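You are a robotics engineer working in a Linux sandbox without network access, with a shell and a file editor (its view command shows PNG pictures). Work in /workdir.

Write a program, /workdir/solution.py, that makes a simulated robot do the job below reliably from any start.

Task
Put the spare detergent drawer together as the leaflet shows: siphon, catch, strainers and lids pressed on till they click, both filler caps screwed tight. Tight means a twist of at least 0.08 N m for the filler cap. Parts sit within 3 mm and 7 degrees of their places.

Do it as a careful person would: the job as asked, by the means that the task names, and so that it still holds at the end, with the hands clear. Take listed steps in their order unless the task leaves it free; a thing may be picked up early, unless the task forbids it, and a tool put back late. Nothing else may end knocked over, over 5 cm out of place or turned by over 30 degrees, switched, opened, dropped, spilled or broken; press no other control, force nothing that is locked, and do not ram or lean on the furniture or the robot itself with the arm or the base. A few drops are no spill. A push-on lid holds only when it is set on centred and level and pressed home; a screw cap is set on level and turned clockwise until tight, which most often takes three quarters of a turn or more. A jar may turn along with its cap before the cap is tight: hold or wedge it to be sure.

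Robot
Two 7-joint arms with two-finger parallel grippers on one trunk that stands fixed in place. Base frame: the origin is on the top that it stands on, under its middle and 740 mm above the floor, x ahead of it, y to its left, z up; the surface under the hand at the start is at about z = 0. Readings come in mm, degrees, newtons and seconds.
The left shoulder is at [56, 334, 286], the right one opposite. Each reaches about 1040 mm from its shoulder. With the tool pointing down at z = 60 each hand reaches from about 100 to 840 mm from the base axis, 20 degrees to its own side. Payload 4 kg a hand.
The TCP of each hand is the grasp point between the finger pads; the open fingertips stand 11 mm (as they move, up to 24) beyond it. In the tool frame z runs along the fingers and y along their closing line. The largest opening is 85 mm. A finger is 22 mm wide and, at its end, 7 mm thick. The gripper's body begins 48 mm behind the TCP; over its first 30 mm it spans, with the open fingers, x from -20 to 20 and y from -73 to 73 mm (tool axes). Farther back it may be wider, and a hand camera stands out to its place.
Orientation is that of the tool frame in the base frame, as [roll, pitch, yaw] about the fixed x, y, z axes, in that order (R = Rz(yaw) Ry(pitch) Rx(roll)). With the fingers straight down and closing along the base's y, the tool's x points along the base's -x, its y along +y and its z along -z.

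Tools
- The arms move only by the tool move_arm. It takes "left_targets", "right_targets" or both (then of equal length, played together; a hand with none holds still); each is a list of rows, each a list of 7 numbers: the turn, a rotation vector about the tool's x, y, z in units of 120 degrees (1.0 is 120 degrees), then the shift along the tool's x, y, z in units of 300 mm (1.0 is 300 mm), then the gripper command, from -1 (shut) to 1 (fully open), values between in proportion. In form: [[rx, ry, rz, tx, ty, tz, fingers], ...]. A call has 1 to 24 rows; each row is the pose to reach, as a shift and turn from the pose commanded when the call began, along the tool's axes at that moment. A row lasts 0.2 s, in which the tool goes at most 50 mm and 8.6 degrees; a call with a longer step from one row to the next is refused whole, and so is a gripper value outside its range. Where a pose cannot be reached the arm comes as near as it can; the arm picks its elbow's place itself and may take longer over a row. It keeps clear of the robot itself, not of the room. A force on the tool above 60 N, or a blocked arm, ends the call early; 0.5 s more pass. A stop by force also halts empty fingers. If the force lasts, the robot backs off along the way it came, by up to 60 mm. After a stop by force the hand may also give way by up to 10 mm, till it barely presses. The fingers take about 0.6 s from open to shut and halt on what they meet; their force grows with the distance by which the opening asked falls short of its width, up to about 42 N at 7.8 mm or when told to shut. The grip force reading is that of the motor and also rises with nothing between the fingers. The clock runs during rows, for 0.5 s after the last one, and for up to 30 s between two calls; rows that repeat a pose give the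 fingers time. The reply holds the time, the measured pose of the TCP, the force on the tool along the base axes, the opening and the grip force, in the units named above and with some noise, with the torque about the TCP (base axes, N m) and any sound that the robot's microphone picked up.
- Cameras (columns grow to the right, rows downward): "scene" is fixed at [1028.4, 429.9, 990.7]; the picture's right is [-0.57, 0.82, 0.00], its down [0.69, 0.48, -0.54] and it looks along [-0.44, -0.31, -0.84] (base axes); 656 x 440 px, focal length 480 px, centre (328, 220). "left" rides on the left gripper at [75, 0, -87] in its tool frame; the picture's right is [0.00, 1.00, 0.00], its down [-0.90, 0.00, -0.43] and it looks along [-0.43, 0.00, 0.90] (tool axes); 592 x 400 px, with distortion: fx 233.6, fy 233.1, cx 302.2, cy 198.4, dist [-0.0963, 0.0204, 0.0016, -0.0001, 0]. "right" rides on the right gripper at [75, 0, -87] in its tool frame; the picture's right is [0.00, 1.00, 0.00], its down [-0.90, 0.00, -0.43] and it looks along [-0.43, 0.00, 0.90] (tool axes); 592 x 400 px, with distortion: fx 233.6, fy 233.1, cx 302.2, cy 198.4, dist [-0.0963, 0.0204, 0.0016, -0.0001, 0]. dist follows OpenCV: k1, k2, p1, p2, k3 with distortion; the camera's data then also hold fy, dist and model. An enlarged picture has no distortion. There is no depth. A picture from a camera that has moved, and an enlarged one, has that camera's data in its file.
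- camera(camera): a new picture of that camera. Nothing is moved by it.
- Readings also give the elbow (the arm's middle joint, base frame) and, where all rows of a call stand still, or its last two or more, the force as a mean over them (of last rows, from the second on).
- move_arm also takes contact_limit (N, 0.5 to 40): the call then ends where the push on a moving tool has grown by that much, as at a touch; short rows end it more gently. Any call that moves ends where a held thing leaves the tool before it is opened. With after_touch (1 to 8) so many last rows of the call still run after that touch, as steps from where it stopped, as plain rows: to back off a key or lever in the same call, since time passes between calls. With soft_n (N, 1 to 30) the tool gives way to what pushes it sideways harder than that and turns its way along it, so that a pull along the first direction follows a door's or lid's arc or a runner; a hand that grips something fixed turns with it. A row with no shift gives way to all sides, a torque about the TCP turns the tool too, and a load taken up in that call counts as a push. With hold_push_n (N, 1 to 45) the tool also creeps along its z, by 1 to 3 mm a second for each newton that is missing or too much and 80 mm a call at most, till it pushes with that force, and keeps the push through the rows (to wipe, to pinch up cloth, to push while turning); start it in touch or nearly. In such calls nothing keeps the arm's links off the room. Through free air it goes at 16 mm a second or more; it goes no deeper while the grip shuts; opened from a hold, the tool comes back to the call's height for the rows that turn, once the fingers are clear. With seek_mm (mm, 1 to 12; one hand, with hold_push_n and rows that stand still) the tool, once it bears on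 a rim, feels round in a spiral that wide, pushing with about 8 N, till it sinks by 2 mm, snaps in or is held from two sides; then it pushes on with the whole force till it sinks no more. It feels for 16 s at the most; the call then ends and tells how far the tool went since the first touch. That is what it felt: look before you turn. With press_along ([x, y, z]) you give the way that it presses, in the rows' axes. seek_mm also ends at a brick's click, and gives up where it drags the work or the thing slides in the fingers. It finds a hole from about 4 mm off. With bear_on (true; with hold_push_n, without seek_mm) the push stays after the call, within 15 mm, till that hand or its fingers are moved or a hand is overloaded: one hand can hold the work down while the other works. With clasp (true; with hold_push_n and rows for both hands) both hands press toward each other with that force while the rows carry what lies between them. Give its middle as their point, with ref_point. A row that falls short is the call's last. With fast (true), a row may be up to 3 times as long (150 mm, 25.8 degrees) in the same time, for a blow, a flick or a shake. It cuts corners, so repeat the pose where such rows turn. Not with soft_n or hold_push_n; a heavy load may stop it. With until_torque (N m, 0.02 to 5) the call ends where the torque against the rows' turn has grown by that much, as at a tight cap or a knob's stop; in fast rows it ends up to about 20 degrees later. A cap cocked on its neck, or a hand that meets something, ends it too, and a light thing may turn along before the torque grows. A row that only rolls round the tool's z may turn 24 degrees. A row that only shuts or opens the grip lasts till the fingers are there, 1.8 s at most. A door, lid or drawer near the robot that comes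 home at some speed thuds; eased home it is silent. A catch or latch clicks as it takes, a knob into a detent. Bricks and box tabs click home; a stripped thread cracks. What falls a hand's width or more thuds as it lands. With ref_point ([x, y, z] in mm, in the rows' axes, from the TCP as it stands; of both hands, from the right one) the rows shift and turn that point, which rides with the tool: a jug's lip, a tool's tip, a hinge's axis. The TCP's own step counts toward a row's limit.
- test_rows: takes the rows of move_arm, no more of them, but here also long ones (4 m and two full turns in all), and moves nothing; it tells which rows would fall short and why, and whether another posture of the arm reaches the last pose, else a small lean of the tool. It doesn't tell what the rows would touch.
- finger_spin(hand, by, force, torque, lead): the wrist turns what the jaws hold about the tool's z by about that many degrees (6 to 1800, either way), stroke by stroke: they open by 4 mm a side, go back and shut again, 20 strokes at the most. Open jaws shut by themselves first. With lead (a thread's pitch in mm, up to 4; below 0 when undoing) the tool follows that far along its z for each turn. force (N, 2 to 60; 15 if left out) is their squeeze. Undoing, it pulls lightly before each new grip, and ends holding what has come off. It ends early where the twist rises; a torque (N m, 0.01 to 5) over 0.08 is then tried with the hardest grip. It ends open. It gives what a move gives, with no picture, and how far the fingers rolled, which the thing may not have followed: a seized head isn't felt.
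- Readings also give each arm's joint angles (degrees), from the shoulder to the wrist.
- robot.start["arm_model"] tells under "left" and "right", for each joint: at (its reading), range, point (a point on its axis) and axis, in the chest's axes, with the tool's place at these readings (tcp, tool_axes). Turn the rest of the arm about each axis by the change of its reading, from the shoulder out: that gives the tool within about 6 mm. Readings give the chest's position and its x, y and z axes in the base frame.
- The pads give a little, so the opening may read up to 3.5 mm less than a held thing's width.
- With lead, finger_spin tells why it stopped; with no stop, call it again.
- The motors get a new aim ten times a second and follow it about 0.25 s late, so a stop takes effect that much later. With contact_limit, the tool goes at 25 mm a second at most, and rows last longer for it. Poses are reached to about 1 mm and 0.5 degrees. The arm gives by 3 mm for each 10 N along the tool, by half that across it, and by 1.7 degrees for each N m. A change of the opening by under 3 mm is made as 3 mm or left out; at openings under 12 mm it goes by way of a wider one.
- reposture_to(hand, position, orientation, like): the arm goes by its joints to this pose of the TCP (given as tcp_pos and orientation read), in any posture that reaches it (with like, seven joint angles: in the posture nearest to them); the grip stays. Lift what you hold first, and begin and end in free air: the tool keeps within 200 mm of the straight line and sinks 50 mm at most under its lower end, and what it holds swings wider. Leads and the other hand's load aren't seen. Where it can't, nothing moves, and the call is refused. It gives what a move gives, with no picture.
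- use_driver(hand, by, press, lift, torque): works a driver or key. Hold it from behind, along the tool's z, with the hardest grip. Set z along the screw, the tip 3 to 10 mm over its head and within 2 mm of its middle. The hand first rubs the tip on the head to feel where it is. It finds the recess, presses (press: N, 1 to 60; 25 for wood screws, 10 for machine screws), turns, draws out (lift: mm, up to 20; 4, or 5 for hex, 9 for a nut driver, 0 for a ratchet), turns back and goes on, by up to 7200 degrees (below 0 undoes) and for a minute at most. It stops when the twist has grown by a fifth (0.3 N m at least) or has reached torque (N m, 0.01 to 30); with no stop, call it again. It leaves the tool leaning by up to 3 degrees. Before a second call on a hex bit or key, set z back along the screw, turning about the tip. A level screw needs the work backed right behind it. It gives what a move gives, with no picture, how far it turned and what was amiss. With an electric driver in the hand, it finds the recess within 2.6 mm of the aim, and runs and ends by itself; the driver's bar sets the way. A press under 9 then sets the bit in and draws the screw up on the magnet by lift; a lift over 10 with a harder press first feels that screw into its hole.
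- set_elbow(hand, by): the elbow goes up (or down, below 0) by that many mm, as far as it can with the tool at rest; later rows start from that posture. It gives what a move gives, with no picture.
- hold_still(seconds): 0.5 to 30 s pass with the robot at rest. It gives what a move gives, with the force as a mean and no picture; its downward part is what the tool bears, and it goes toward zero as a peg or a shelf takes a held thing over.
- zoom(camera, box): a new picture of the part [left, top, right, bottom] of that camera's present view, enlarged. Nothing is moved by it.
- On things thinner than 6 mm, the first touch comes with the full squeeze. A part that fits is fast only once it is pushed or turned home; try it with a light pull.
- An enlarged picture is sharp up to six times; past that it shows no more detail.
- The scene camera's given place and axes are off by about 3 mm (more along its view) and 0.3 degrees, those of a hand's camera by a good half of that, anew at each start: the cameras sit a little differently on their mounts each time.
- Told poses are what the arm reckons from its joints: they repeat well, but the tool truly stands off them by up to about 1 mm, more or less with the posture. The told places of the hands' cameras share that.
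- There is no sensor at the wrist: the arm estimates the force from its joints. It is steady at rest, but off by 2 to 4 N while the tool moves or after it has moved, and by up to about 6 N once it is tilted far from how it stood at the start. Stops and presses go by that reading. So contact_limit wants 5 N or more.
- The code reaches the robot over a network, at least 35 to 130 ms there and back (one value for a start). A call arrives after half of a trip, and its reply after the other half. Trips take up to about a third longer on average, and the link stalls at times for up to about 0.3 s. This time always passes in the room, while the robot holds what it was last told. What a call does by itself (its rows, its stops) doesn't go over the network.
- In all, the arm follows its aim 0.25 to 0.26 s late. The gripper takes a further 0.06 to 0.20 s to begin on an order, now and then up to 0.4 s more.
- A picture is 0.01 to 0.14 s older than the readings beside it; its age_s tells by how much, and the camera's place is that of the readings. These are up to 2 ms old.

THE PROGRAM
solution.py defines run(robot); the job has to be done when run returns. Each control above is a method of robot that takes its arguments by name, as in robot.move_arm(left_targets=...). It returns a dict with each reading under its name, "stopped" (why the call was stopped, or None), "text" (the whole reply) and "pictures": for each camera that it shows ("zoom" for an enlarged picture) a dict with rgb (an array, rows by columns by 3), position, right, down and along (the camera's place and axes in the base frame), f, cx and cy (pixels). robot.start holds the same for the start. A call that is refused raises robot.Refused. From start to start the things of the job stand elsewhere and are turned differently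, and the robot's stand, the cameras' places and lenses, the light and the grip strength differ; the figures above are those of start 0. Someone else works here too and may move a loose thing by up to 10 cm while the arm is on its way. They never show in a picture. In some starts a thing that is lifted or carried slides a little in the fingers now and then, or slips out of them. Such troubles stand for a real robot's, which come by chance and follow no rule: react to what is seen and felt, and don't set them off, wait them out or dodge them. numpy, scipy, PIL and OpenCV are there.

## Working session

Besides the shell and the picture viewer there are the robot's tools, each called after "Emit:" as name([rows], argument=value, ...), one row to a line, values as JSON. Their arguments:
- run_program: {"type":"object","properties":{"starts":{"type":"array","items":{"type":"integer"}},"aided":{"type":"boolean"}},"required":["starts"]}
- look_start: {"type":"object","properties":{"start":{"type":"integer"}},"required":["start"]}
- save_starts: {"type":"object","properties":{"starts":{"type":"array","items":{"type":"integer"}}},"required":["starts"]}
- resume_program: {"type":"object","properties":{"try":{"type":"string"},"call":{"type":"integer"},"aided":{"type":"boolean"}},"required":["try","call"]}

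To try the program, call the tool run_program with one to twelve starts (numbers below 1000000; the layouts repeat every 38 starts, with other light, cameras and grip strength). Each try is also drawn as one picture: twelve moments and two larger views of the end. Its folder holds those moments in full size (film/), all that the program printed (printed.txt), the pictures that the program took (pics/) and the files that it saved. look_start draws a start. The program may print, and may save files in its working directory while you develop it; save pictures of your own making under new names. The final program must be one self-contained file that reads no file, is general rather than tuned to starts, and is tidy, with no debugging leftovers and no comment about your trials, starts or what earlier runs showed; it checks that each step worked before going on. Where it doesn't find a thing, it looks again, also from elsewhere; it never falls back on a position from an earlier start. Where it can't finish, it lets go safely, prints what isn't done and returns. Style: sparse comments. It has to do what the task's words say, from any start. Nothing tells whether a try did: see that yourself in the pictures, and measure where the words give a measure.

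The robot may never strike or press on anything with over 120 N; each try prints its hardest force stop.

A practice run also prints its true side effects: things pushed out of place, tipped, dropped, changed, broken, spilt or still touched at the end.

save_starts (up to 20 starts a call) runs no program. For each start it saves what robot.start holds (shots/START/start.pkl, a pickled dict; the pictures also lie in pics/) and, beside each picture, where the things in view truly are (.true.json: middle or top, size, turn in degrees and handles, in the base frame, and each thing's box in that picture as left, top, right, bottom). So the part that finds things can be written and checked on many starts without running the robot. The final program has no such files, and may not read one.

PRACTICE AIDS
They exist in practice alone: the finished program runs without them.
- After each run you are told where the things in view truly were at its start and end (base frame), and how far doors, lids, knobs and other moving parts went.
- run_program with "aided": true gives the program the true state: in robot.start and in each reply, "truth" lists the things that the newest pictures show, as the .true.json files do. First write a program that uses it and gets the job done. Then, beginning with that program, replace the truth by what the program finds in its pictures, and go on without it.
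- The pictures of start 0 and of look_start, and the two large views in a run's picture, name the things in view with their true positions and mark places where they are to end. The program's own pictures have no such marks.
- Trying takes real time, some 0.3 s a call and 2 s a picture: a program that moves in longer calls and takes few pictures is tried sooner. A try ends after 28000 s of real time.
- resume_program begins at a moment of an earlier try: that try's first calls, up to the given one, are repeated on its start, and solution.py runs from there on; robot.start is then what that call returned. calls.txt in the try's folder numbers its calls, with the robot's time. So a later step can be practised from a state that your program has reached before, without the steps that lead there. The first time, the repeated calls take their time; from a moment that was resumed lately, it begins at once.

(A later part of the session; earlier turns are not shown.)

```bash
cd /workdir; cat src/i_job.py
```

```text
# ---------------------------------------------------------------- the job

class Job(Sight):
    def close_on(self, hand, part, width, sure=Z):
        """Grip a part whose place is known best along the tool's direction sure."""
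        hand.grip(0)
        if not width - 4 < hand.opening < width + 2.5:
            closed = hand.opening
            hand.grip(max(closed, width) + 2 * PLAY)
            raise Trouble(f'the fingers closed to {closed:.0f} mm on the {part.name}')
        part.put(part.T, hand)
        hand.load, hand.held_width = part, hand.opening
        part.gripped, part.sure, part.trust, part.mishaps = part.local, unit(sure * (1, 0, 1)), 1.0, 0

    def let_go(self, hand, base=None):
        part, hand.load = hand.load, None
        if part.base is hand:
            part.put(part.T, base)
        hand.grip(hand.opening + 2 * PLAY)

    def free_height(self, hand, tool, top):
        """How far above a tool pose the hand and its load are still well clear of everything."""
        heights = np.arange(0, top, 3.0)
        boxes = hand.boxes().at(raised(np.tile(tool, (len(heights), 1, 1)), heights))
        near = (boxes.gap(self.room.obstacles()) < 6) | (lowest(boxes) < 10)
        return heights[near].max(initial=0) + 3

    def take(self, part, leg):
        """Pick a part up; if it lies otherwise than planned for, only note how it lies."""
        take, i = leg.take, leg.index
        hand, width, rise = take.hand, take.grasps.widths[i], take.rise[i]
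        planned = part.T @ take.turn[i]

        def lying():
            turns = part.T @ part.kind.symmetries
            return turns[angle_between(turns, planned).argmin()]

        def tool(height=0.0):
            return raised(lying() @ take.grasps.poses[i], height)

        self.travel(hand, tool(rise), take.q[i], tool())
        hand.grip(width + 2 * PLAY)
        if part.base is None and part is not self.tray:
            self.scan(hand, hand.look(), [part])
        if not part.known or not hand.is_at(tool(rise), 10):
            return
        hand.move(tool(rise))
        height = self.free_height(hand, tool(), rise)
        hand.approach(tool(height))
        found = self.identify(part, [hand.look(around(part.shape, part.T, 12))], part.T, 0.6)
        if found.worth < 0.15 and found.score < self.SHARP:
            raise Trouble(f'the {part.name} is no longer where it was')
        part.put(found.T)
        if not hand.is_at(tool(height), 15):
            return self.rise(hand)
        hand.approach(tool(height))
        if gripper_boxes(width).at(tool()).gap(self.room.obstacles(part))[0] < -0.5:
            hand.grip(width + 2 * LEAST_PLAY)
        part.glimpses = []
        hand.move(tool(), contact_limit=12)
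        self.close_on(hand, part, width, hand.T[2, :3])
        self.rise(hand)
        self.check_load(hand)

    def roomier_place(self, part, planner):
        """The twist that takes a part that is hemmed in to where a hand can take it, or else toward more room."""
        obstacles, choices = self.room.obstacles(part), []
        now = part.shape.boxes.at(part.T).gap(obstacles)[0]
        for bearing, by, swing in itertools.product(range(0, 360, 20), (12, 28, 50), range(-40, 41, 20)):
            twist = np.r_[by * turn(Z, bearing) @ X, np.radians(swing) * Z]
            poses = np.array([twisted(part.T, share * twist, part.middle) for share in (0.3, 0.65, 1)])
            way = part.shape.boxes.at(poses)
            gaps = np.minimum(way.gap(obstacles, 30.0), self.room.wall_gap(way))
            if gaps.min() > min(now, 0) - 1:
                choices.append((0.1 * by + 0.1 * abs(swing) - gaps[-1], twist))
        if not choices:
            raise Trouble(f'the {part.name} is wedged in')
        twists = [twist for _, twist in sorted(choices, key=lambda choice: choice[0])]
        good = (twist for twist in twists[:50:2] if feasible(planner.at_rest(twisted(part.T, twist, part.middle))))
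        return next(good, twists[0])

    def work_free(self, part, planner):
        """Drag a part that neither hand can take, with the shut fingertips on top of it."""
        middle, T, twist = part.middle, part.T, self.roomier_place(part, planner)
        top = middle + (part.shape.boxes.at(T).beyond(Z[None])[0, 0] - middle[2]) * Z
        tools = [pose(turn(Z, yaw) @ turn(Y, 180 + lean), top) @ pose(p=-(fingertip(0) + 4) * Z)
                 for yaw in range(0, 360, 30) for lean in (0, -25, 25)]
        touches = Grasps((inverse(T) @ tool, 0, 0.0) for tool in tools)
        offers = [Offers(self.room, hand, part, T, touches, 0.1) for hand in self.hands]
        offer = min(offers, key=lambda offer: offer.cost.min())
        if not feasible([offer]):
            part.forget()
            raise Trouble(f'neither hand can get at the {part.name}')
        hand, i = offer.hand, offer.cost.argmin()
        tool = T @ offer.turn[i] @ touches.poses[i]
        self.travel(hand, shifted(tool, offer.rise[i] * Z), offer.q[i], tool)
        hand.grip(0)
        part.tumbled = True
        self.scan(hand, hand.look(), [part])
        if part.known and np.abs(part.middle - middle).max() < 4 and np.abs(part.T[2, 2] - T[2, 2]) < 0.15:
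            part.glimpses = []
            hand.approach(shifted(tool, 8 * Z))
            hand.feel(shifted(tool, (middle[2] - top[2] - 8) * Z), 2, contact_limit=6)
            hand.feel(twisted(hand.aim, twist, middle), 4, hold_push_n=8, press_along=(-hand.T[2, :3]).tolist())
            self.rise(hand)
            self.scan(hand, hand.look(), [part])

    def hand_over(self, part, meeting):
        first, second = part.base, part.base.other

        def tool(distance):
            return part.T @ meeting.grasp @ pose(p=-distance * Z)

        self.travel(first, meeting.giving, meeting.first)
        self.check_load(first)
        self.travel(second, tool(70), meeting.second)
        second.grip(meeting.width + 2 * PLAY)
        start = second.aim
        try:
            for distance in (70, 28):
                if distance < 70:
                    second.approach(tool(distance))
                views = [second.look(around(part.shape, part.T, 8))]
                found = self.measure(part, views, spread(1.2, 0.7))
                if found.score < 0.35:
                    raise Trouble(f'the {second.name} hand does not see the {part.name}')
                self.note_hold(part, found, views)
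            second.move(tool(0), contact_limit=10)
            self.close_on(second, part, meeting.width)
        except Trouble:
            second.feel(start, 20)
            raise
        self.let_go(first)
        first.move(first.aim @ pose(p=-70 * Z), 20)
        self.check_load(second)

    def set_down(self, part, leg):
        hand, give = part.base, leg.give

        def tool(height=0.0):
            return raised(leg.target @ give.turn[0] @ inverse(part.local), height)

        self.travel(hand, tool(give.rise[0]), give.q[0], tool())
        hand.approach(tool(self.free_height(hand, tool(), give.rise[0]) + 10))
        hand.feel(tool(-4), 3, contact_limit=6)
        self.let_go(hand)
        part.put(leg.target)
        self.rise(hand)

    def feel_in(self, hand, part, tool):
        """Dip the part at likely spots round its reckoned seat until it gets past the rim."""
        seat, ahead = part.home[:3, :3], hand.T[:3, 0] * (1, 1, 0)
        random = np.random.default_rng(0)
        guesses = random.normal(size=(900, 2)) * 0.7 + random.normal(size=(900, 1)) * 0.8 * (unit(ahead) @ seat)[:2]
        guesses = np.r_[[[0, 0]], guesses[:700], np.clip(2.2 * guesses[700:], -4.5, 4.5)]
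        chances = np.ones(len(guesses))
        nearness = np.exp(-(((guesses[:, None] - guesses) / part.play) ** 2).sum(-1) / 2)
        for attempt in range(20):
            spot = seat[:, :2] @ guesses[(nearness @ chances).argmax() if attempt else 0]
            hand.move(shifted(tool(part.entry + 2.5), spot), 6, **({} if attempt else {'contact_limit': 18}))
            hand.feel(shifted(tool(part.entry - 4), spot), 1.2, contact_limit=6)
            if part.offset[2] < part.entry - 3:
                return
            chances *= 1 - 0.95 * np.exp(-(((guesses - part.offset[:2]) / part.play) ** 4).sum(-1))
        raise Trouble(f'the {part.name} does not go into its place')

    def press(self, hand, clicks):
        """Push harder and harder until there is a click, making up for the arm's giving way sideways."""
        start, rest = hand.T[:3, 3], hand.force
        inward = (hand.arm.shoulder - start) * (1, 1, 0) / 750
        aside, per_newton = np.zeros(3), 0.2 * inward * (inward @ inward)
        for force in (12, 20, 28, 36, 45):
            if hand.clicks > clicks:
                break
            hand.push(force, aside=force * per_newton - aside)
            aside = force * per_newton
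            per_newton = (aside + ((hand.force - rest) / 6 + start - hand.T[:3, 3]) * (1, 1, 0)) / force
        if hand.clicks <= clicks:
            hand.feel(shifted(hand.aim, -2.5 * Z), 0.5, 3)
        hand.push(8, 4, aside=-0.75 * aside)
        return hand.clicks > clicks

    def press_on_top(self, hand, part, clicks):
        """Press a part that stands in its seat with the shut fingertips."""
        top = apply(part.home, part.shape.high * Z)
        self.rise(hand, top[2] + 20)
        hand.grip(0)
        tip = apply(hand.T, (-9 * np.clip(4 * hand.T[2, 0], -1, 1), 0, fingertip(0)))
        over = shifted(hand.T, top - tip)
        hand.approach(shifted(over, 10 * Z))
        hand.feel(shifted(over, -4 * Z), 2, contact_limit=6)
        return self.press(hand, clicks)

    def is_tight(self, hand):
        """Grip the cap, pin the drawer to the table through it and feel whether the cap resists turning."""
        hand.grip(0)
        hand.push(15, 5)
        start = hand.moment[2]
        for _ in range(6):
            hand.push(15, 3, 2)
            if hand.moment[2] - start > 0.35:
                break
        tight = hand.moment[2] - start > 0.35
        hand.push(1, 4)
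        return tight

    def screw(self, hand, part):
        self.let_go(hand, part.parent)
        for _ in range(7):
            reply = hand.call('finger_spin', hand=hand.name, by=180, torque=0.06, lead=3)
            hand.set_fingers(hand.opening)
            self.check_drawer(hand, part)
            if reply['stopped']:
                tight = self.is_tight(hand)
                hand.grip(hand.opening + 2 * PLAY)
                if tight:
                    return
        raise Trouble(f'the {part.name} does not get tight')

    def insert(self, part, give):
        """Put a held part in its place; if things stand otherwise than planned for, only note how."""
        hand, rise = part.base, give.rise[0]

        def tool(height=0.0):
            return shifted(part.home @ give.turn[0], height * Z) @ inverse(part.local)

        if part.joint == 'screw':
            sweep = hand.boxes().at(tool() @ part.kind.symmetries[::2]).flat()
            if sweep.gap(self.room.other_arm(hand, 20))[0] < 0:
                self.make_way(hand.other, sweep)
        self.travel(hand, tool(rise), give.q[0], tool())
        for close in (False, True):
            if close:
                hand.move(tool(rise))
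                hand.approach(tool(self.free_height(hand, tool(), rise)))
            before = tool()
            self.check_load(hand)
            self.check_drawer(hand, part)
            if np.linalg.norm((tool() - before)[:3, 3]) > 12 or angle_between(tool(), before) > 8:
                return self.rise(hand)
        clicks = hand.clicks
        self.feel_in(hand, part, tool)
        hand.feel(shifted(hand.aim, -(part.offset[2] + 1) * Z), 4, contact_limit=8)
        if part.joint == 'screw':
            self.screw(hand, part)
        elif part.joint == 'click':
            self.press(hand, clicks)
            self.let_go(hand, part.parent)
            part.put(part.home, part.parent)
            if hand.clicks <= clicks and not self.press_on_top(hand, part, clicks):
                raise Trouble(f'the {part.name} does not click')
        else:
            if part.offset[2] > 2:
                hand.push(12)
                hand.push(1, 5)
            if part.offset[2] > 3.5:
                raise Trouble(f'the {part.name} sticks on its way in')
            self.let_go(hand, part.parent)
        part.put(part.home, part.parent)
        part.fast, part.tumbled = True, False
        self.rise(hand, 130)
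        self.check_drawer(hand, part)
        if part.joint == 'loose':
            views = [hand.look(around(part.shape, part.T, 10))]
            if self.measure(part, views, spread((0.7, 0.7, 2), 1)).score < 0.2:
                part.forget()
                raise Trouble(f'the {part.name} has not stayed in its place')

    def better_place(self, waiting):
        """A pose near the drawer's own at which the hands can reach the seats of some parts."""
        tray, now = self.tray, self.tray.T
        built, drawer = self.built()
        seats = apply(inverse(now), [apply(part.home, part.shape.middle) for part in waiting])
        shoulders = np.array([hand.arm.shoulder for hand in self.hands])
        obstacles, choices = self.room.obstacles(*built), []
        for bearing, by, swing in itertools.product(range(0, 360, 20), (20, 40, 65, 90), range(-27, 28, 9)):
            twist = np.r_[by * turn(Z, bearing) @ X, np.radians(swing) * Z]
            way = np.array([twisted(now, share * twist, now[:3, 3]) for share in (0.35, 0.7, 1)])
            radii = np.linalg.norm((apply(way[-1], seats)[:, None] - shoulders)[..., :2], axis=-1)
            room = np.minimum(radii - 245, 715 - radii).max(1).min()
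            if drawer.boxes.at(way).gap(obstacles).min() > 2:
                choices.append((0.15 * by + 0.2 * abs(swing) - min(room, 13), way[-1]))
        for _, T in sorted(choices, key=lambda choice: choice[0])[:40]:
            tray.put(T)
            good = all(Planner(self.room, part).can_seat() for part in waiting)
            tray.put(now)
            if good:
                return T
        raise Trouble(f'the place of the {waiting[0].name} is out of reach')

    def slide_drawer(self):
        """Slide the drawer a little by its flap, away from the arm that it stands too close to."""
        flap = self.parts[0]
        target = self.better_place([part for part in self.parts if not part.fast])
        take = min(Planner(self.room, flap).at_rest(flap.T), key=lambda offer: offer.cost.min())
        hand, i = take.hand, take.cost.argmin()
        if not flap.fast or not np.isfinite(take.cost[i]):
            raise Trouble('the drawer cannot be slid')

        def tool(height=0.0):
            return shifted(flap.T @ take.turn[i] @ take.grasps.poses[i], height * Z)

        self.travel(hand, tool(take.rise[i]), take.q[i], tool())
        hand.grip(take.grasps.widths[i] + 2 * PLAY)
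        self.check_drawer(hand, flap)
        hand.move(tool(take.rise[i]))
        hand.move(tool(), contact_limit=12)
        hand.grip(0)
        self.tray.put(target)
        hand.feel(tool(), 3, contact_limit=20)
        hand.grip(take.grasps.widths[i] + 2 * PLAY)
        self.rise(hand, 130)
        self.check_drawer(hand, flap)

    def vessels_near(self, point):
        """The tanks and the tray that a small part may have fallen into from a point, the likeliest first."""
        vessels = [t for t in self.things if t.kind.is_vessel and (t.fast or t is self.tray) and t.distance(point) < 60]
        return sorted(vessels, key=lambda t: t.distance(point) + 20 * (t is self.tray))

    def recover(self, part):
        """After a step has gone wrong: see who still holds what, and get the hands clear."""
        part.mishaps += 1
        if part.gripped is not None and not part.known:
            part.gripped, part.looks, part.hideouts = None, 0, self.vessels_near(part.last_seen)
        if part.tumbled and part.base is None and part.mishaps % 4 == 0:
            part.forget()
        for hand in self.hands:
            with contextlib.suppress(Trouble):
                if hand.load:
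                    hand.feel(hand.aim, stay=3)
            with contextlib.suppress(Trouble):
                self.rise(hand)

    def find_again(self, part, failures=0):
        part.tumbled = True
        centre, radius = (self.tray.middle, 450) if part.last_seen is None else (part.last_seen, 130)
        self.search([part], centre * (1, 1, 0), radius + 50 * failures, (200, 330), [])

    def persist(self, part, step, done):
        """Repeat a step with a part until something is done, in other ways where it fails."""
        failures = 0
        for count in range(40):
            if done():
                return
            try:
                if not part.known and part.looks > 15 and part.hideouts and part.is_pourable:
                    self.get_out(part, part.hideouts[0])
                    continue
                if not part.known:
                    self.find_again(part, failures)
                step(part, Planner(self.room, part, failures + count // 8))
            except Trouble:
                failures += 1
                if failures > 12:
                    raise
                self.recover(part)
        raise Trouble(f'the {part.name} does not get to its place')

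    def follow(self, part, leg):
        if not part.carried:
            self.take(part, leg)
        elif leg.meeting:
            self.hand_over(part, leg.meeting)
        elif leg.target is not None:
            self.set_down(part, leg)
        else:
            self.insert(part, leg.give)

    def toward_seat(self, part, planner):
        if not part.carried and not planner.can_seat():
            self.slide_drawer()
        elif feasible(planner.takes):
            self.follow(part, planner.next_leg(part.carried and part.mishaps > 1))
        elif part.is_pourable and (vessel := self.vessel_round(part, part.T)):
            self.get_out(part, vessel)
        else:
            self.work_free(part, planner)

    def toward_table(self, part, planner):
        if feasible(planner.takes):
            self.follow(part, planner.next_leg(by_table=True))
        else:
            self.work_free(part, planner)

    def put_aside(self, part):
        part.fast = False
        self.persist(part, self.toward_table,
                     lambda: part.known and not part.carried and not self.tray.encloses(part.middle))

    def get_out(self, part, vessel):
        """Get a part out of a tank or the tray that it has fallen into."""
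        for thing in self.parts:
            if thing.base is vessel and thing.joint == 'loose':
                self.put_aside(thing)
        seated, stood = vessel.fast, vessel.T

        def empty(_, planner):
            self.pour(vessel, *planner.pouring(stood))

        def put_back(_, planner):
            leg = planner.failures < 2 and planner.has_room(stood, 0) and planner.carry(stood)
            self.set_down(vessel, leg or planner.next_leg(by_table=True))

        part.forget()
        part.looks, part.hideouts = 0, [other for other in part.hideouts if other is not vessel]
        vessel.fast, vessel.content = False, part
        with contextlib.suppress(Trouble):
            self.persist(vessel, empty, lambda: vessel.content is None)
            if not seated:
                self.find_again(part)
        if not seated:
            self.persist(vessel, put_back, lambda: not vessel.carried)

    def pour(self, vessel, leg, tools, spot):
        if not vessel.carried:
            return self.take(vessel, leg)
        hand = vessel.base
        self.travel(hand, tools[0], leg.give.q[0], tools[-1])
        for tool in tools[1:]:
            hand.approach(tool)
        for height in (15, 0, 15, 0, 15, 0):
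            hand.move(shifted(tools[-1], height * Z))
        hand.move(shifted(tools[-1], 30 * Z), 3)
        vessel.content.last_seen, vessel.content = spot, None
        self.rise(hand)

    def next_part(self):
        return next((part for part in self.parts if not part.fast), None)

    def assemble(self):
        """Bring the parts to their places in the leaflet's order, also those that had to come out again."""
        for _ in range(3 * len(self.parts)):
            if part := self.next_part():
                self.persist(part, self.toward_seat, lambda: self.next_part() is not part)

    def withdraw(self):
        """Set down what is still held and get the hands clear."""
        for hand in self.hands:
            with contextlib.suppress(Trouble):
                leg = hand.load and Planner(self.room, hand.load).next_leg(by_table=True)
                if leg and leg.target is not None:
                    self.set_down(hand.load, leg)
            with contextlib.suppress(Trouble):
                if hand.load:
                    hand.feel(shifted(hand.aim, -lowest(hand.boxes().at(hand.T))[0] * Z), contact_limit=6)
                    self.let_go(hand)
                self.rise(hand, 180)


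def run(robot):
    job = Job(robot)
    try:
        job.survey()
        job.assemble()
    except Exception as trouble:
        print(f'Stopped: {trouble}.')
    job.withdraw()
    undone = [part.name for part in job.parts if not part.fast]
    print('Not done: ' + ', '.join(undone) + '.' if undone else 'The drawer is put together.')
```

```bash
cd /workdir; cat dev/replay.py; cat /tmp/t3.py; ls runs/055_start509 | head -80 | tr '\n' ' '; sed -n 1,200p src/d_arm.py; sed -n 1,200p src/e_hand.py
```

```text
# offline scans on the pictures of a try
exec(open('/workdir/dev/off.py').read())
fit=_fit; Sight.scan=_scan; Sight.identify=_ident
def groups(R,a,b):
    L=[l.split() for l in open(R+'/calls.txt')]; G=[]
    for i,l in enumerate(L):
        if l[3]=='zoom' and a<=int(l[0])<=b:
            if L[i-1][3]!='zoom' or not G: G.append([])
            G[-1].append(int(l[0]))
    return G
def rig(job,R,zs,hand,op=58):
    views=[View(pic(R,n),hand.mount,balance=hand.balance) for n in zs]
    hand.T=views[0].told@inverse(CAMERA)
    for v in views: v.blockers=[(finger_shape(int(op)),hand.T)]
    def look(points=None):
        if points is None: return views[0]
        ok=[v for v in views if v.inside(v.project(points.mean(0)[None]),40).all()] or views[:1]
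        return max(ok,key=lambda v:(v.inside(v.project(points),-15).sum(),-np.linalg.norm(v.project(points.mean(0))-v.size/2)/50+v.f/100))
    hand.look=look
    return views
def which(job,R,n):
    p=pic(R,n); f=p['f']
    return min(job.hands,key=lambda h:abs(f/h.lens['f']-round(f/h.lens['f'],1))+abs(p['cx']-h.lens['cx'])/100)
def tilt_of(T): return np.degrees(np.arccos(np.clip(T[2,2],-1,1)))
def sheet(ims,cols=4,sc=.6):
    ims=[cv2.resize(i,None,fx=sc,fy=sc,interpolation=cv2.INTER_AREA) for i in ims]
    while len(ims)%cols: ims.append(np.zeros_like(ims[0]))
    cv2.imwrite('/tmp/m.png',np.vstack([np.hstack(ims[i:i+cols]) for i in range(0,len(ims),cols)]))
exec(open('/workdir/dev/replay.py').read())
class Stop(Exception): pass
def probe(R,s,k):
    job=state(f'/workdir/runs/{R}/state{s:04d}.pkl'); room=job.room
    def mw(hand,avoid):
        fixed=room.obstacles()+room.other_arm(hand,15); b=hand.body(hand.q)
        print(R,s,hand.name,'q',hand.q,hand.T[:3,3],'gaps obst',b.gap(room.obstacles()),'other',b.gap(room.other_arm(hand,15)),'wall',room.wall_gap(b),'low',lowest(b))
        Q=room.refuges(hand,avoid); print(len(Q))
        for q in Q[:14]:
            t0=time.process_time(); w=room.route(hand,q); print('  ',q.round(),hand.arm.forward(q)[2][0,:3,3].round(),'gap',room.gap(hand,q,fixed),hand.body(q).gap(avoid,120.),None if w is None else len(w),'%.1fs'%(time.process_time()-t0))
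        raise Stop
    job.make_way=mw; p=job.parts[k]
    try: job.toward_seat(p,Planner(job.room,p))
    except Stop: pass
probe('054_start7',88,0); probe('054_start27',804,9)
calls.txt film film.png fit001.jpg fit002.jpg fit003.jpg fit004.jpg fit005.jpg fit006.jpg fit007.jpg fit008.jpg fit009.jpg fit010.jpg fit011.jpg fit012.jpg fit013.jpg fit014.jpg fit015.jpg fit016.jpg fit017.jpg fit018.jpg fit019.jpg fit020.jpg fit021.jpg fit022.jpg fit023.jpg fit024.jpg fit025.jpg fit026.jpg fit027.jpg fit028.jpg fit029.jpg fit030.jpg fit031.jpg fit032.jpg fit033.jpg fit034.jpg fit035.jpg fit036.jpg fit037.jpg fit038.jpg fit039.jpg fit040.jpg fit041.jpg fit042.jpg fit043.jpg fit044.jpg fit045.jpg fit046.jpg fit047.jpg fit048.jpg fit049.jpg fit050.jpg fit051.jpg fit052.jpg fit053.jpg fit054.jpg fit055.jpg fit056.jpg fit057.jpg fit058.jpg fit059.jpg fit060.jpg fit061.jpg fit062.jpg fit063.jpg fit064.jpg fit065.jpg fit066.jpg fit067.jpg fit068.jpg fit069.jpg fit070.jpg fit071.jpg fit072.jpg fit073.jpg fit074.jpg fit075.jpg fit076.jpg fit077.jpg 

# ---------------------------------------------------------------- arm kinematics

def spin(axis, radians):
    return Rotation.from_rotvec(np.asarray(radians)[..., None] * axis).as_matrix()


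def wrap(degrees):
    return (degrees + 180) % 360 - 180


class Arm:
    """Batch kinematics of one arm, from the model that the robot gives."""

    def __init__(self, model, chest):
        points, axes = apply(chest, model['point']), unit(np.array(model['axis']) @ chest[:3, :3].T)
        tool = chest @ pose(Rotation.from_matrix(np.array(model['tool_axes']).T).as_matrix(), model['tcp'])
        for j, reading in enumerate(model['at']):
            undo = twisted(np.eye(4), np.r_[0, 0, 0, -np.radians(reading) * axes[j]], points[j])
            points[j + 1:], axes[j + 1:] = apply(undo, points[j + 1:]), axes[j + 1:] @ undo[:3, :3].T
            tool = undo @ tool
        self.points, self.axes, self.tool = points, axes, tool
        self.limits = np.array(model['range'], float)
        self.shoulder = np.r_[points[0, :2], points[1, 2]]
        self.upper, self.fore, self.hand = np.diff([points[1, 2], points[3, 2], points[5, 2], tool[2, 3]])
        self.sense = np.sign(axes.sum(1))

    def forward(self, q):
        """Joint points, joint axes and tool poses for rows of joint angles."""
        q = np.radians(np.atleast_2d(q))
        R, p = np.tile(np.eye(3), (len(q), 1, 1)), np.zeros((len(q), 3))
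        points, axes = [], []
        for j in range(7):
            points.append(R @ self.points[j] + p)
            axes.append(R @ self.axes[j])
            R = R @ spin(self.axes[j], q[:, j])
            p = points[-1] - R @ self.points[j]
        T = np.tile(np.eye(4), (len(q), 1, 1))
        T[:, :3, :3], T[:, :3, 3] = R @ self.tool[:3, :3], R @ self.tool[:3, 3] + p
        return np.stack(points, 1), np.stack(axes, 1), T

    def follow(self, q, T, rounds=4):
        """Joint angles near q that reach the poses T, and whether they do."""
        q = np.array(np.atleast_2d(q), float)
        for k in range(rounds + 1):
            points, axes, now = self.forward(q)
            swing = Rotation.from_matrix(T[..., :3, :3] @ np.swapaxes(now[:, :3, :3], 1, 2)).as_rotvec()
            error = np.c_[(T[..., :3, 3] - now[:, :3, 3]) / 400, swing]
            if k < rounds:
                J = np.concatenate([np.cross(axes, now[:, None, :3, 3] - points) / 400, axes], 2)
                pull = np.linalg.solve(np.swapaxes(J, 1, 2) @ J + 1e-4 * np.eye(6), error[..., None])
                q += np.clip(np.degrees((J @ pull)[..., 0]), -20, 20)
        return q, np.abs(error).max(1) < 0.003

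    def postures(self, T, swivel):
        """Elbow-up joint angles for tool poses, the elbow swung aside by swivel degrees."""
        reach = T[:, :3, 3] - self.hand * T[:, :3, 2] - self.shoulder
        d = np.clip(np.linalg.norm(reach, axis=1), self.upper - self.fore + 1, self.upper + self.fore - 1)
        u = unit(reach)
        up = unit(Z - u * u[:, 2:])
        swivel = np.radians(swivel)[:, None]
        side = np.cos(swivel) * up + np.sin(swivel) * np.cross(u, up)
        lift = np.arccos((self.upper ** 2 + d * d - self.fore ** 2) / (2 * self.upper * d))[:, None]
        bend = np.arccos((d * d - self.upper ** 2 - self.fore ** 2) / (2 * self.upper * self.fore))
        z, x = np.cos(lift) * u + np.sin(lift) * side, np.sin(lift) * u - np.cos(lift) * side
        upper = np.stack([x, np.cross(z, x), z], 2)
        wrist = np.swapaxes(upper @ spin(Y, bend), 1, 2) @ T[:, :3, :3] @ self.tool[:3, :3].T

        def euler(R):
            return np.c_[np.arctan2(R[:, 1, 2], R[:, 0, 2]), np.arccos(np.clip(R[:, 2, 2], -1, 1)),
                         np.arctan2(R[:, 2, 1], -R[:, 2, 0])]

        return wrap(np.degrees(np.c_[euler(upper), bend, euler(wrist)]) * self.sense)

    def links(self, q):
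        """Balls round the arm's links, and the tool poses."""
        points, _, T = self.forward(q)
        shoulder, elbow, wrist = points[:, 1], points[:, 3], points[:, 5]
        centres = ([shoulder + t * (elbow - shoulder) for t in np.linspace(0.35, 1, 6)]
                   + [elbow + t * (wrist - elbow) for t in np.linspace(1 / 6, 1, 6)]
                   + [wrist + d * T[:, :3, 2] for d in (45, 90)])
        return balls(np.stack(centres, 1), [62] * 6 + [54] * 6 + [48] * 2), T

    def room(self, q):
        """Degrees left to the nearest joint limit."""
        return np.minimum(q - self.limits[:, 0], self.limits[:, 1] - q).min(-1)


# ---------------------------------------------------------------- one hand of the robot

CAMERA = pose(np.c_[Y, turn(Y, -25.5) @ -X, turn(Y, -25.5) @ Z], (75, 0, -87))


class Trouble(Exception):
    """A step did not go as planned."""


class Refusal(Trouble):
    """The robot would not make a move."""


class Hand:
    def __init__(self, robot, name):
        start = robot.start
        self.robot, self.name, self.other = robot, name, None
        self.arm = Arm(start['arm_model'][name], pose(np.array(start['chest axes']).T, start['chest position']))
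        self.lens = start['pictures'][name]
        self.mount, self.balance = np.eye(4), np.ones(3)
        self.load, self.held_width = None, 0.0
        self.fingers, self.clicks, self.calibrated = 1.0, 0, False
        self.missed = []  # poses that the hand has failed to reach
        self.read(start)
        self.aim = self.T

    def read(self, reply):
        angles, position, self.q, self.force, self.moment = (
            np.array(reply[f'{self.name}_{key}'], float)
            for key in ('orientation', 'tcp_pos', 'joint angles', 'force', 'moment'))
        self.opening = float(reply[f'{self.name}_opening'])
        self.T = pose(Rotation.from_euler('xyz', angles, degrees=True).as_matrix(), position)

    def call(self, tool, aim=None, **arguments):
        """Run a tool of the robot and keep track of the pose that it is commanded to."""
        try:
            reply = getattr(self.robot, tool)(**arguments)
        except self.robot.Refused as refusal:
            raise Refusal(f'{tool} was refused: {refusal}')
        self.read(reply)
        self.other.read(reply)
        heard = str(reply.get('heard'))
        self.clicks += ('snap' in heard or 'click' in heard) - ('pop' in heard)
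        self.aim = aim if aim is not None and not reply['stopped'] and self.is_at(aim, 1.5) else self.T
        self.check_hold()
        self.other.check_hold()
        return reply

    def check_hold(self):
        if self.load and self.opening < self.held_width - 5:
            part, self.load = self.load, None
            if part.base is self:
                part.forget()
            raise Trouble(f'the {part.name} has slipped from the {self.name} hand')

    def is_at(self, T, slack):
        return np.linalg.norm(T[:3, 3] - self.T[:3, 3]) < slack and angle_between(T, self.T) < slack

    def rows(self, T, step=40.0, stay=0):
        change = inverse(self.aim) @ T
        swing = Rotation.from_matrix(change[:3, :3]).as_rotvec(degrees=True)
        count = int(max(np.linalg.norm(change[:3, 3]) / step, np.linalg.norm(swing) / 7)) + 1
        shares = np.minimum(np.arange(1, min(count + stay, 24) + 1) / min(count, 24), 1)
        return [[*map(float, share * np.r_[swing / 120, change[:3, 3] / 300]), self.fingers] for share in shares]

    def feel(self, T, step=40.0, stay=0, **options):
        """A straight move that may end early."""
        return self.call('move_arm', T, **{f'{self.name}_targets': self.rows(T, step, stay)}, **options)

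    def move(self, T, step=40.0, **options):
        reply = self.feel(T, step, **options)
        if not reply['stopped'] and not self.is_at(T, 2):
            reply = self.feel(T, step, **options)
        self.expect(reply, T)

    def approach(self, T):
        """A move toward or among things, which ends if it meets one."""
        self.move(T, 20, contact_limit=18)

    def push(self, force, rows=7, roll=0.0, aside=0.0):
        """Press straight down with a force, perhaps rolling or shifting; the hand then still presses."""
        targets = self.rows(shifted(self.aim @ pose(turn(Z, roll)), aside), stay=rows - 1)
        return self.call('move_arm', **{f'{self.name}_targets': targets},
                         hold_push_n=force, press_along=(-self.T[2, :3]).tolist())

    def expect(self, reply, T):
        if reply['stopped'] or not self.is_at(T, 4):
            self.missed.append(T)
            raise Trouble(f'the {self.name} hand did not arrive: {reply["stopped"] or "out of reach"}')

    def set_fingers(self, opening):
        self.fingers = float(np.clip(opening / 42.5 - 1, -1, 1))

    def grip(self, opening):
        self.set_fingers(opening)
        return self.feel(self.aim)

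    def swing(self, goal, splits=5):
        """Go to a posture on a straight line in joint space, in pieces that the robot accepts."""
        shares = np.linspace(0, 1, 9)[:, None]
        path = self.q + shares * (goal - self.q)
        tools = self.arm.forward(path)[2]
        places = tools[:, :3, 3]
        bow = np.linalg.norm(places - places[0] - shares * (places[-1] - places[0]), axis=1).max()
        angles = Rotation.from_matrix(tools[-1, :3, :3]).as_euler('xyz', degrees=True)
        reply = None
        if bow < 150 and places[:, 2].min() > places[[0, -1], 2].min() - 30:
            with contextlib.suppress(Refusal):
                reply = self.call('reposture_to', tools[-1], hand=self.name, position=places[-1].tolist(),
                                  orientation=angles.tolist(), like=goal.tolist())
        if reply:
            self.expect(reply, tools[-1])
        elif splits and np.abs(goal - self.q).max() > 15:
            self.swing(path[4], splits - 1)
            self.swing(goal, splits - 1)
        else:
            self.move(tools[-1])

    def boxes(self):
        """The gripper and its load, in the tool frame."""
        gripper = gripper_boxes(int(min(max(self.opening, 0), 85)))
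        return gripper + self.load.shape.boxes.at(self.load.local, 2) if self.load else gripper

    def body(self, q):
        links, T = self.arm.links(q)
        return links + self.boxes().at(T)

    def blockers(self, q=None):
        """The shapes and poses of what the arm hides from a camera."""
        points, _, tools = self.arm.forward(self.q if q is None else q)
        T = self.T if q is None else tools[0]
        joints = [points[0, 1] * (1, 1, 0), *points[0, [1, 3, 5]], apply(T, -160 * Z)]
        limbs = [(limb_shape(round(np.linalg.norm(b - a), -1)), pose(aligned(Z, unit(b - a)), a))
                 for a, b in zip(joints, joints[1:])]
        return [(finger_shape(int(np.clip(self.opening, 0, 85))), T)] + limbs

    def look(self, points=None):
        """A picture from the hand's camera, enlarged round some points or whole."""
        size = np.array(self.lens['rgb'].shape[1::-1], float)
        low, high = np.zeros(2), size
        if points is not None:
            local = apply(inverse(self.T @ CAMERA @ self.mount), points)
            flat = np.clip(local[:, :2] / np.maximum(local[:, 2:], 1), -1.4, 1.4)
            r2 = (flat ** 2).sum(1, keepdims=True)
            bent = flat * (1 + self.lens['dist'][0] * r2 + self.lens['dist'][1] * r2 ** 2)
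            pixels = np.clip(bent * self.lens['f'] + (self.lens['cx'], self.lens['cy']), 0, size)
            half = size / 2 * max((np.ptp(pixels, axis=0) / size).max(), 1 / 6)
            middle = np.clip((pixels.min(0) + pixels.max(0)) / 2, half, size - half)
            low, high = middle - half, middle + half
        picture = self.robot.zoom(camera=self.name, box=np.r_[low, high].round(1).tolist())['pictures']['zoom']
        view = View(picture, self.mount, balance=self.balance)
        self.T = view.told @ inverse(CAMERA)
        view.blockers = self.blockers() + self.other.blockers()
        return view
```

```bash
cd /workdir; grep FAIL /tmp/fuzz1.txt | cut -c1-200 | tail -19; cat dev/fuzz.py
```

```text
102 FAIL 192 ['Stopped: the left hand did not arrive: out of reach.'] {'powder flap: the left hand did not arrive: out of reach': 8, 'powder flap: the right hand did not arrive: out of reach': 4} []
106 FAIL 757 ['Stopped: the detergent lid does not get to its place.'] {'powder flap: the powder flap is no longer where it was': 1} ['BUMP left detergent lid']
112 FAIL 176 ['Stopped: the right hand did not arrive: out of reach.'] {'powder flap: the left hand did not arrive: out of reach': 7, 'powder flap: the right hand did not arrive: out of reach': 5} []
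128 FAIL 265 ['Stopped: the left hand did not arrive: out of reach.'] {'strainer: the left hand did not arrive: out of reach': 10, 'strainer: the left hand has no free way': 2} []
140 FAIL 252 ['Stopped: the left hand did not arrive: out of reach.'] {'siphon cap: the left hand did not arrive: out of reach': 6, 'siphon cap: the right hand has no free way': 6} []
145 FAIL 226 ['Stopped: the fingers closed to 26 mm on the release catch.'] {'release catch: the fingers closed to 26 mm on the release catch': 11} []
149 FAIL 91 ['Stopped: the release catch is wedged in.'] {'release catch: the release catch is wedged in': 11} []
163 FAIL 198 ['Stopped: the left hand did not arrive: out of reach.'] {'powder flap: the left hand did not arrive: out of reach': 8, 'powder flap: the right hand did not arrive: out of reach': 4} []
168 FAIL 558 ['Stopped: the release catch does not get to its place.'] {'powder flap: the powder flap is no longer where it was': 1} ['BUMP right release catch']
177 FAIL 185 ['Stopped: the left hand did not arrive: out of reach.'] {'powder flap: the left hand did not arrive: out of reach': 5, 'powder flap: the right hand did not arrive: out of reach': 7} []
175 FAIL 869 ['Stopped: the filler cap of the softener lid does not get to its place.'] {'strainer: the strainer of the detergent tank is no longer ': 1} []
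190 FAIL 244 ['Stopped: the fingers closed to 8 mm on the release catch.'] {'powder flap: the powder flap is no longer where it was': 1, 'release catch: the fingers closed to 8 mm on the release catch
197 FAIL 165 ['Stopped: the right hand did not arrive: out of reach.'] {'powder flap: the right hand did not arrive: out of reach': 8, 'powder flap: the left hand did not arrive: out of reach': 4} []
196 FAIL 691 ['Stopped: the detergent lid does not get to its place.'] {'strainer: the strainer of the detergent tank is no longer ': 1} ['BUMP left detergent lid']
202 FAIL 179 ['Stopped: the right hand did not arrive: out of reach.'] {'powder flap: the left hand did not arrive: out of reach': 7, 'powder flap: the right hand did not arrive: out of reach': 5} []
212 FAIL 770 ['Stopped: the filler cap of the detergent lid does not get to its place.'] {'detergent tank: the detergent tank is no longer where it was': 1} []
213 FAIL 620 ['Stopped: the right hand has no free way.'] {'detergent lid: the detergent lid is no longer where it was': 1, 'drawer front: the right hand has no free way': 11} []
231 FAIL 768 ['Stopped: the detergent lid does not get to its place.'] {} ['BUMP left detergent lid']
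240 FAIL 472 ['Stopped: the powder flap does not get to its place.'] {'powder flap: the right hand has no free way': 1, 'powder flap: the powder flap is no longer where it was': 1} ['BUMP right powder
# planning fuzz on the stand-in: python3 dev/fuzz.py SEED [v]
import sys,collections,traceback
__name__='fuzz'
exec(open('/workdir/dev/fake.py').read())
seed=int(sys.argv[1]); np.random.seed(seed); rng=np.random.default_rng(seed)
R=Fake(int(rng.integers(76)),[(f'slip{n}',1) for n in rng.integers(1,40,2)]+[(f'move{n}',1) for n in rng.integers(1,13,1)])
for t in R.parts:
    if rng.uniform()<.5: t.put(twisted(t.T,np.r_[rng.normal(0,15,2),0,0,0,rng.uniform(-3.2,3.2)],t.middle)); R.free(t)
os.makedirs(f'/tmp/fz{seed%8}',exist_ok=True); os.chdir(f'/tmp/fz{seed%8}')
if 'v' in sys.argv: exec(open('/workdir/dev/spy.py').read()); log=lambda *a:print(round(R.t),*a); _dump=dump
exec(open('/workdir/dev/fast.py').read())
def roam(self,centre,radius,heights,n):
    spots=table_grid(40)+10*Z; spots=spots[np.min([np.linalg.norm(spots-h.arm.shoulder,axis=1) for h in self.hands],0)<1050]
    for _ in range(n):
        w=1/(1+(np.linalg.norm(spots-centre-np.r_[rng.normal(0,radius*.6,2),0],axis=1)/150)**4)
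        hand,T,q=self.lookout(spots,w,heights)
        with contextlib.suppress(Trouble): self.travel(hand,T,q)
def survey(self): _survey(self); roam(self,self.tray.middle,450,(330,440),int(rng.integers(1,5)))
def search(self,wanted,centre,radius,heights,views): roam(self,centre,radius,heights,int(rng.integers(1,3))); _search(self,wanted)
Job.survey=survey; Job.search=search
C=collections.Counter(); _r=Job.recover
def recover(self,p):
    e=sys.exc_info()[1]
    if 'slipped' not in str(e): C[p.name.split(' of ')[0]+': '+str(e)[:48]]+=1
    return _r(self,p)
Job.recover=recover
import io
out=io.StringIO()
with contextlib.redirect_stdout(sys.stdout if 'v' in sys.argv else out): run(R)
L=out.getvalue().split('\n'); bad=[p.name for p in R.parts if not p.fast]
print(seed,'FAIL' if bad else 'ok',round(R.t),[l for l in L if 'Stopped' in l],dict(C),list({l.strip().rsplit(' ',1)[0] for l in L if 'BUMP' in l or 'DROP' in l}))
```

```bash
cd /workdir; export OPENBLAS_NUM_THREADS=1; ls runs/055_start509 | grep state | tr '\n' ' '; cat > /tmp/t4.py <<'E'
exec(open('/workdir/dev/replay.py').read())
class Stop(Exception): pass
np.set_printoptions(precision=1,suppress=True,linewidth=170)
def probe(R,s,k):
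    job=state(f'/workdir/runs/{R}/state{s:04d}.pkl'); room=job.room
    print('tray',job.tray.T[:3,3],'leaflet',job.leaflet.T[:3,3])
    def travel(hand,T,q,then=None):
        q=hand.arm.follow(q,T,6)[0]
        for nm,qq in (('now',hand.q),('goal',q[0])):
            b=hand.body(qq)
            print(nm,hand.name,qq,hand.arm.forward(qq)[2][0,:3,3],'obst',b.gap(room.obstacles()),'tall',b.gap(room.tall()),'fix',b.gap(room.fixtures),'other',b.gap(room.other_arm(hand,15)),'wall',room.wall_gap(b),'low',lowest(b))
            b=hand.boxes().at(hand.arm.forward(qq)[2]); print('    hand+load','obst',b.gap(room.obstacles()),'fix',b.gap(room.fixtures))
        print(room.route(hand,q[0]))
        raise Stop
    job.travel=travel; p=job.parts[k]
    try: job.toward_seat(p,Planner(job.room,p))
    except Stop: pass
for s in (579,583,607,656): probe('055_start509',s,-1)
E
python3 /tmp/t4.py
```

```text
state0000.pkl state0011.pkl state0053.pkl state0071.pkl state0084.pkl state0101.pkl state0114.pkl state0128.pkl state0153.pkl state0165.pkl state0177.pkl state0196.pkl state0209.pkl state0226.pkl state0234.pkl state0235.pkl state0242.pkl state0256.pkl state0274.pkl state0291.pkl state0306.pkl state0326.pkl state0342.pkl state0355.pkl state0378.pkl state0393.pkl state0414.pkl state0428.pkl state0448.pkl state0460.pkl state0506.pkl state0518.pkl state0564.pkl state0579.pkl state0582.pkl state0583.pkl state0586.pkl state0587.pkl state0592.pkl state0607.pkl state0610.pkl state0611.pkl state0614.pkl state0615.pkl state0616.pkl state0622.pkl state0643.pkl state0656.pkl state0660.pkl state0661.pkl state0665.pkl state0666.pkl state0671.pkl state0688.pkl state0691.pkl state0692.pkl state0695.pkl state0696.pkl state0701.pkl state0718.pkl state0721.pkl state0722.pkl state0725.pkl state0726.pkl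 state0731.pkl state0752.pkl state0755.pkl state0756.pkl state0759.pkl tray [294.4 302.5   0.2] leaflet [621.3 291.7  -0. ]
#579 insert drawer front
now right [  50.2   49.9    1.1   53.9   -0.8   76.3 -128.2] [464.1 149.2 172.2] obst [15.4] tall [15.4] fix [15.4] other [20.] wall [141.4] low [97.3]
    hand+load obst [20.] fix [20.]
goal right [ 85.5  69.6  51.6  15.4 -48.6 100.6   2.3] [182.2 362.2 170.5] obst [-14.7] tall [-14.7] fix [-14.7] other [-13.1] wall [219.1] low [96.]
    hand+load obst [-14.7] fix [-14.7]
None
tray [294.4 302.5   0.2] leaflet [621.3 291.7  -0. ]
#583 insert drawer front
now right [  26.4   26.4    1.4   75.6   -1.    80.3 -127.9] [ 493.9 -118.8  288. ] obst [15.4] tall [15.4] fix [15.4] other [20.] wall [14.9] low [210.9]
    hand+load obst [20.] fix [20.]
goal right [ 85.5  69.6  51.6  15.4 -48.6 100.6   2.3] [182.2 362.2 170.5] obst [-14.7] tall [-14.7] fix [-14.7] other [20.] wall [219.1] low [96.]
    hand+load obst [-14.7] fix [-14.7]
None
tray [294.4 302.5   0.2] leaflet [621.3 291.7  -0. ]
#607 insert drawer front
now right [ 66.9  23.2  -1.3 104.1   0.6  53.   51.9] [214.5  54.  172.8] obst [15.4] tall [15.4] fix [15.4] other [20.] wall [140.1] low [97.2]
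    hand+load obst [20.] fix [20.]
goal right [ 74.6  71.3 -51.5  14.7  47.4  99.  169.2] [182.  361.4 170.9] obst [-14.7] tall [-14.7] fix [-14.7] other [20.] wall [200.8] low [96.]
    hand+load obst [-14.7] fix [-14.7]
None
tray [294.4 302.5   0.2] leaflet [621.3 291.7  -0. ]
#656 insert drawer front
now right [89.8 35.7  1.3 95.9 56.7 65.8 -1.8] [305.7 137.3 221.4] obst [15.4] tall [15.4] fix [15.4] other [10.4] wall [181.3] low [118.8]
    hand+load obst [20.] fix [20.]
goal right [ 74.6  70.9 -51.7  16.2  48.5  98.1 168. ] [182.5 362.5 170.9] obst [-15.] tall [-15.] fix [-15.] other [-102.5] wall [200.5] low [96.]
    hand+load obst [-15.] fix [-15.]
None
```

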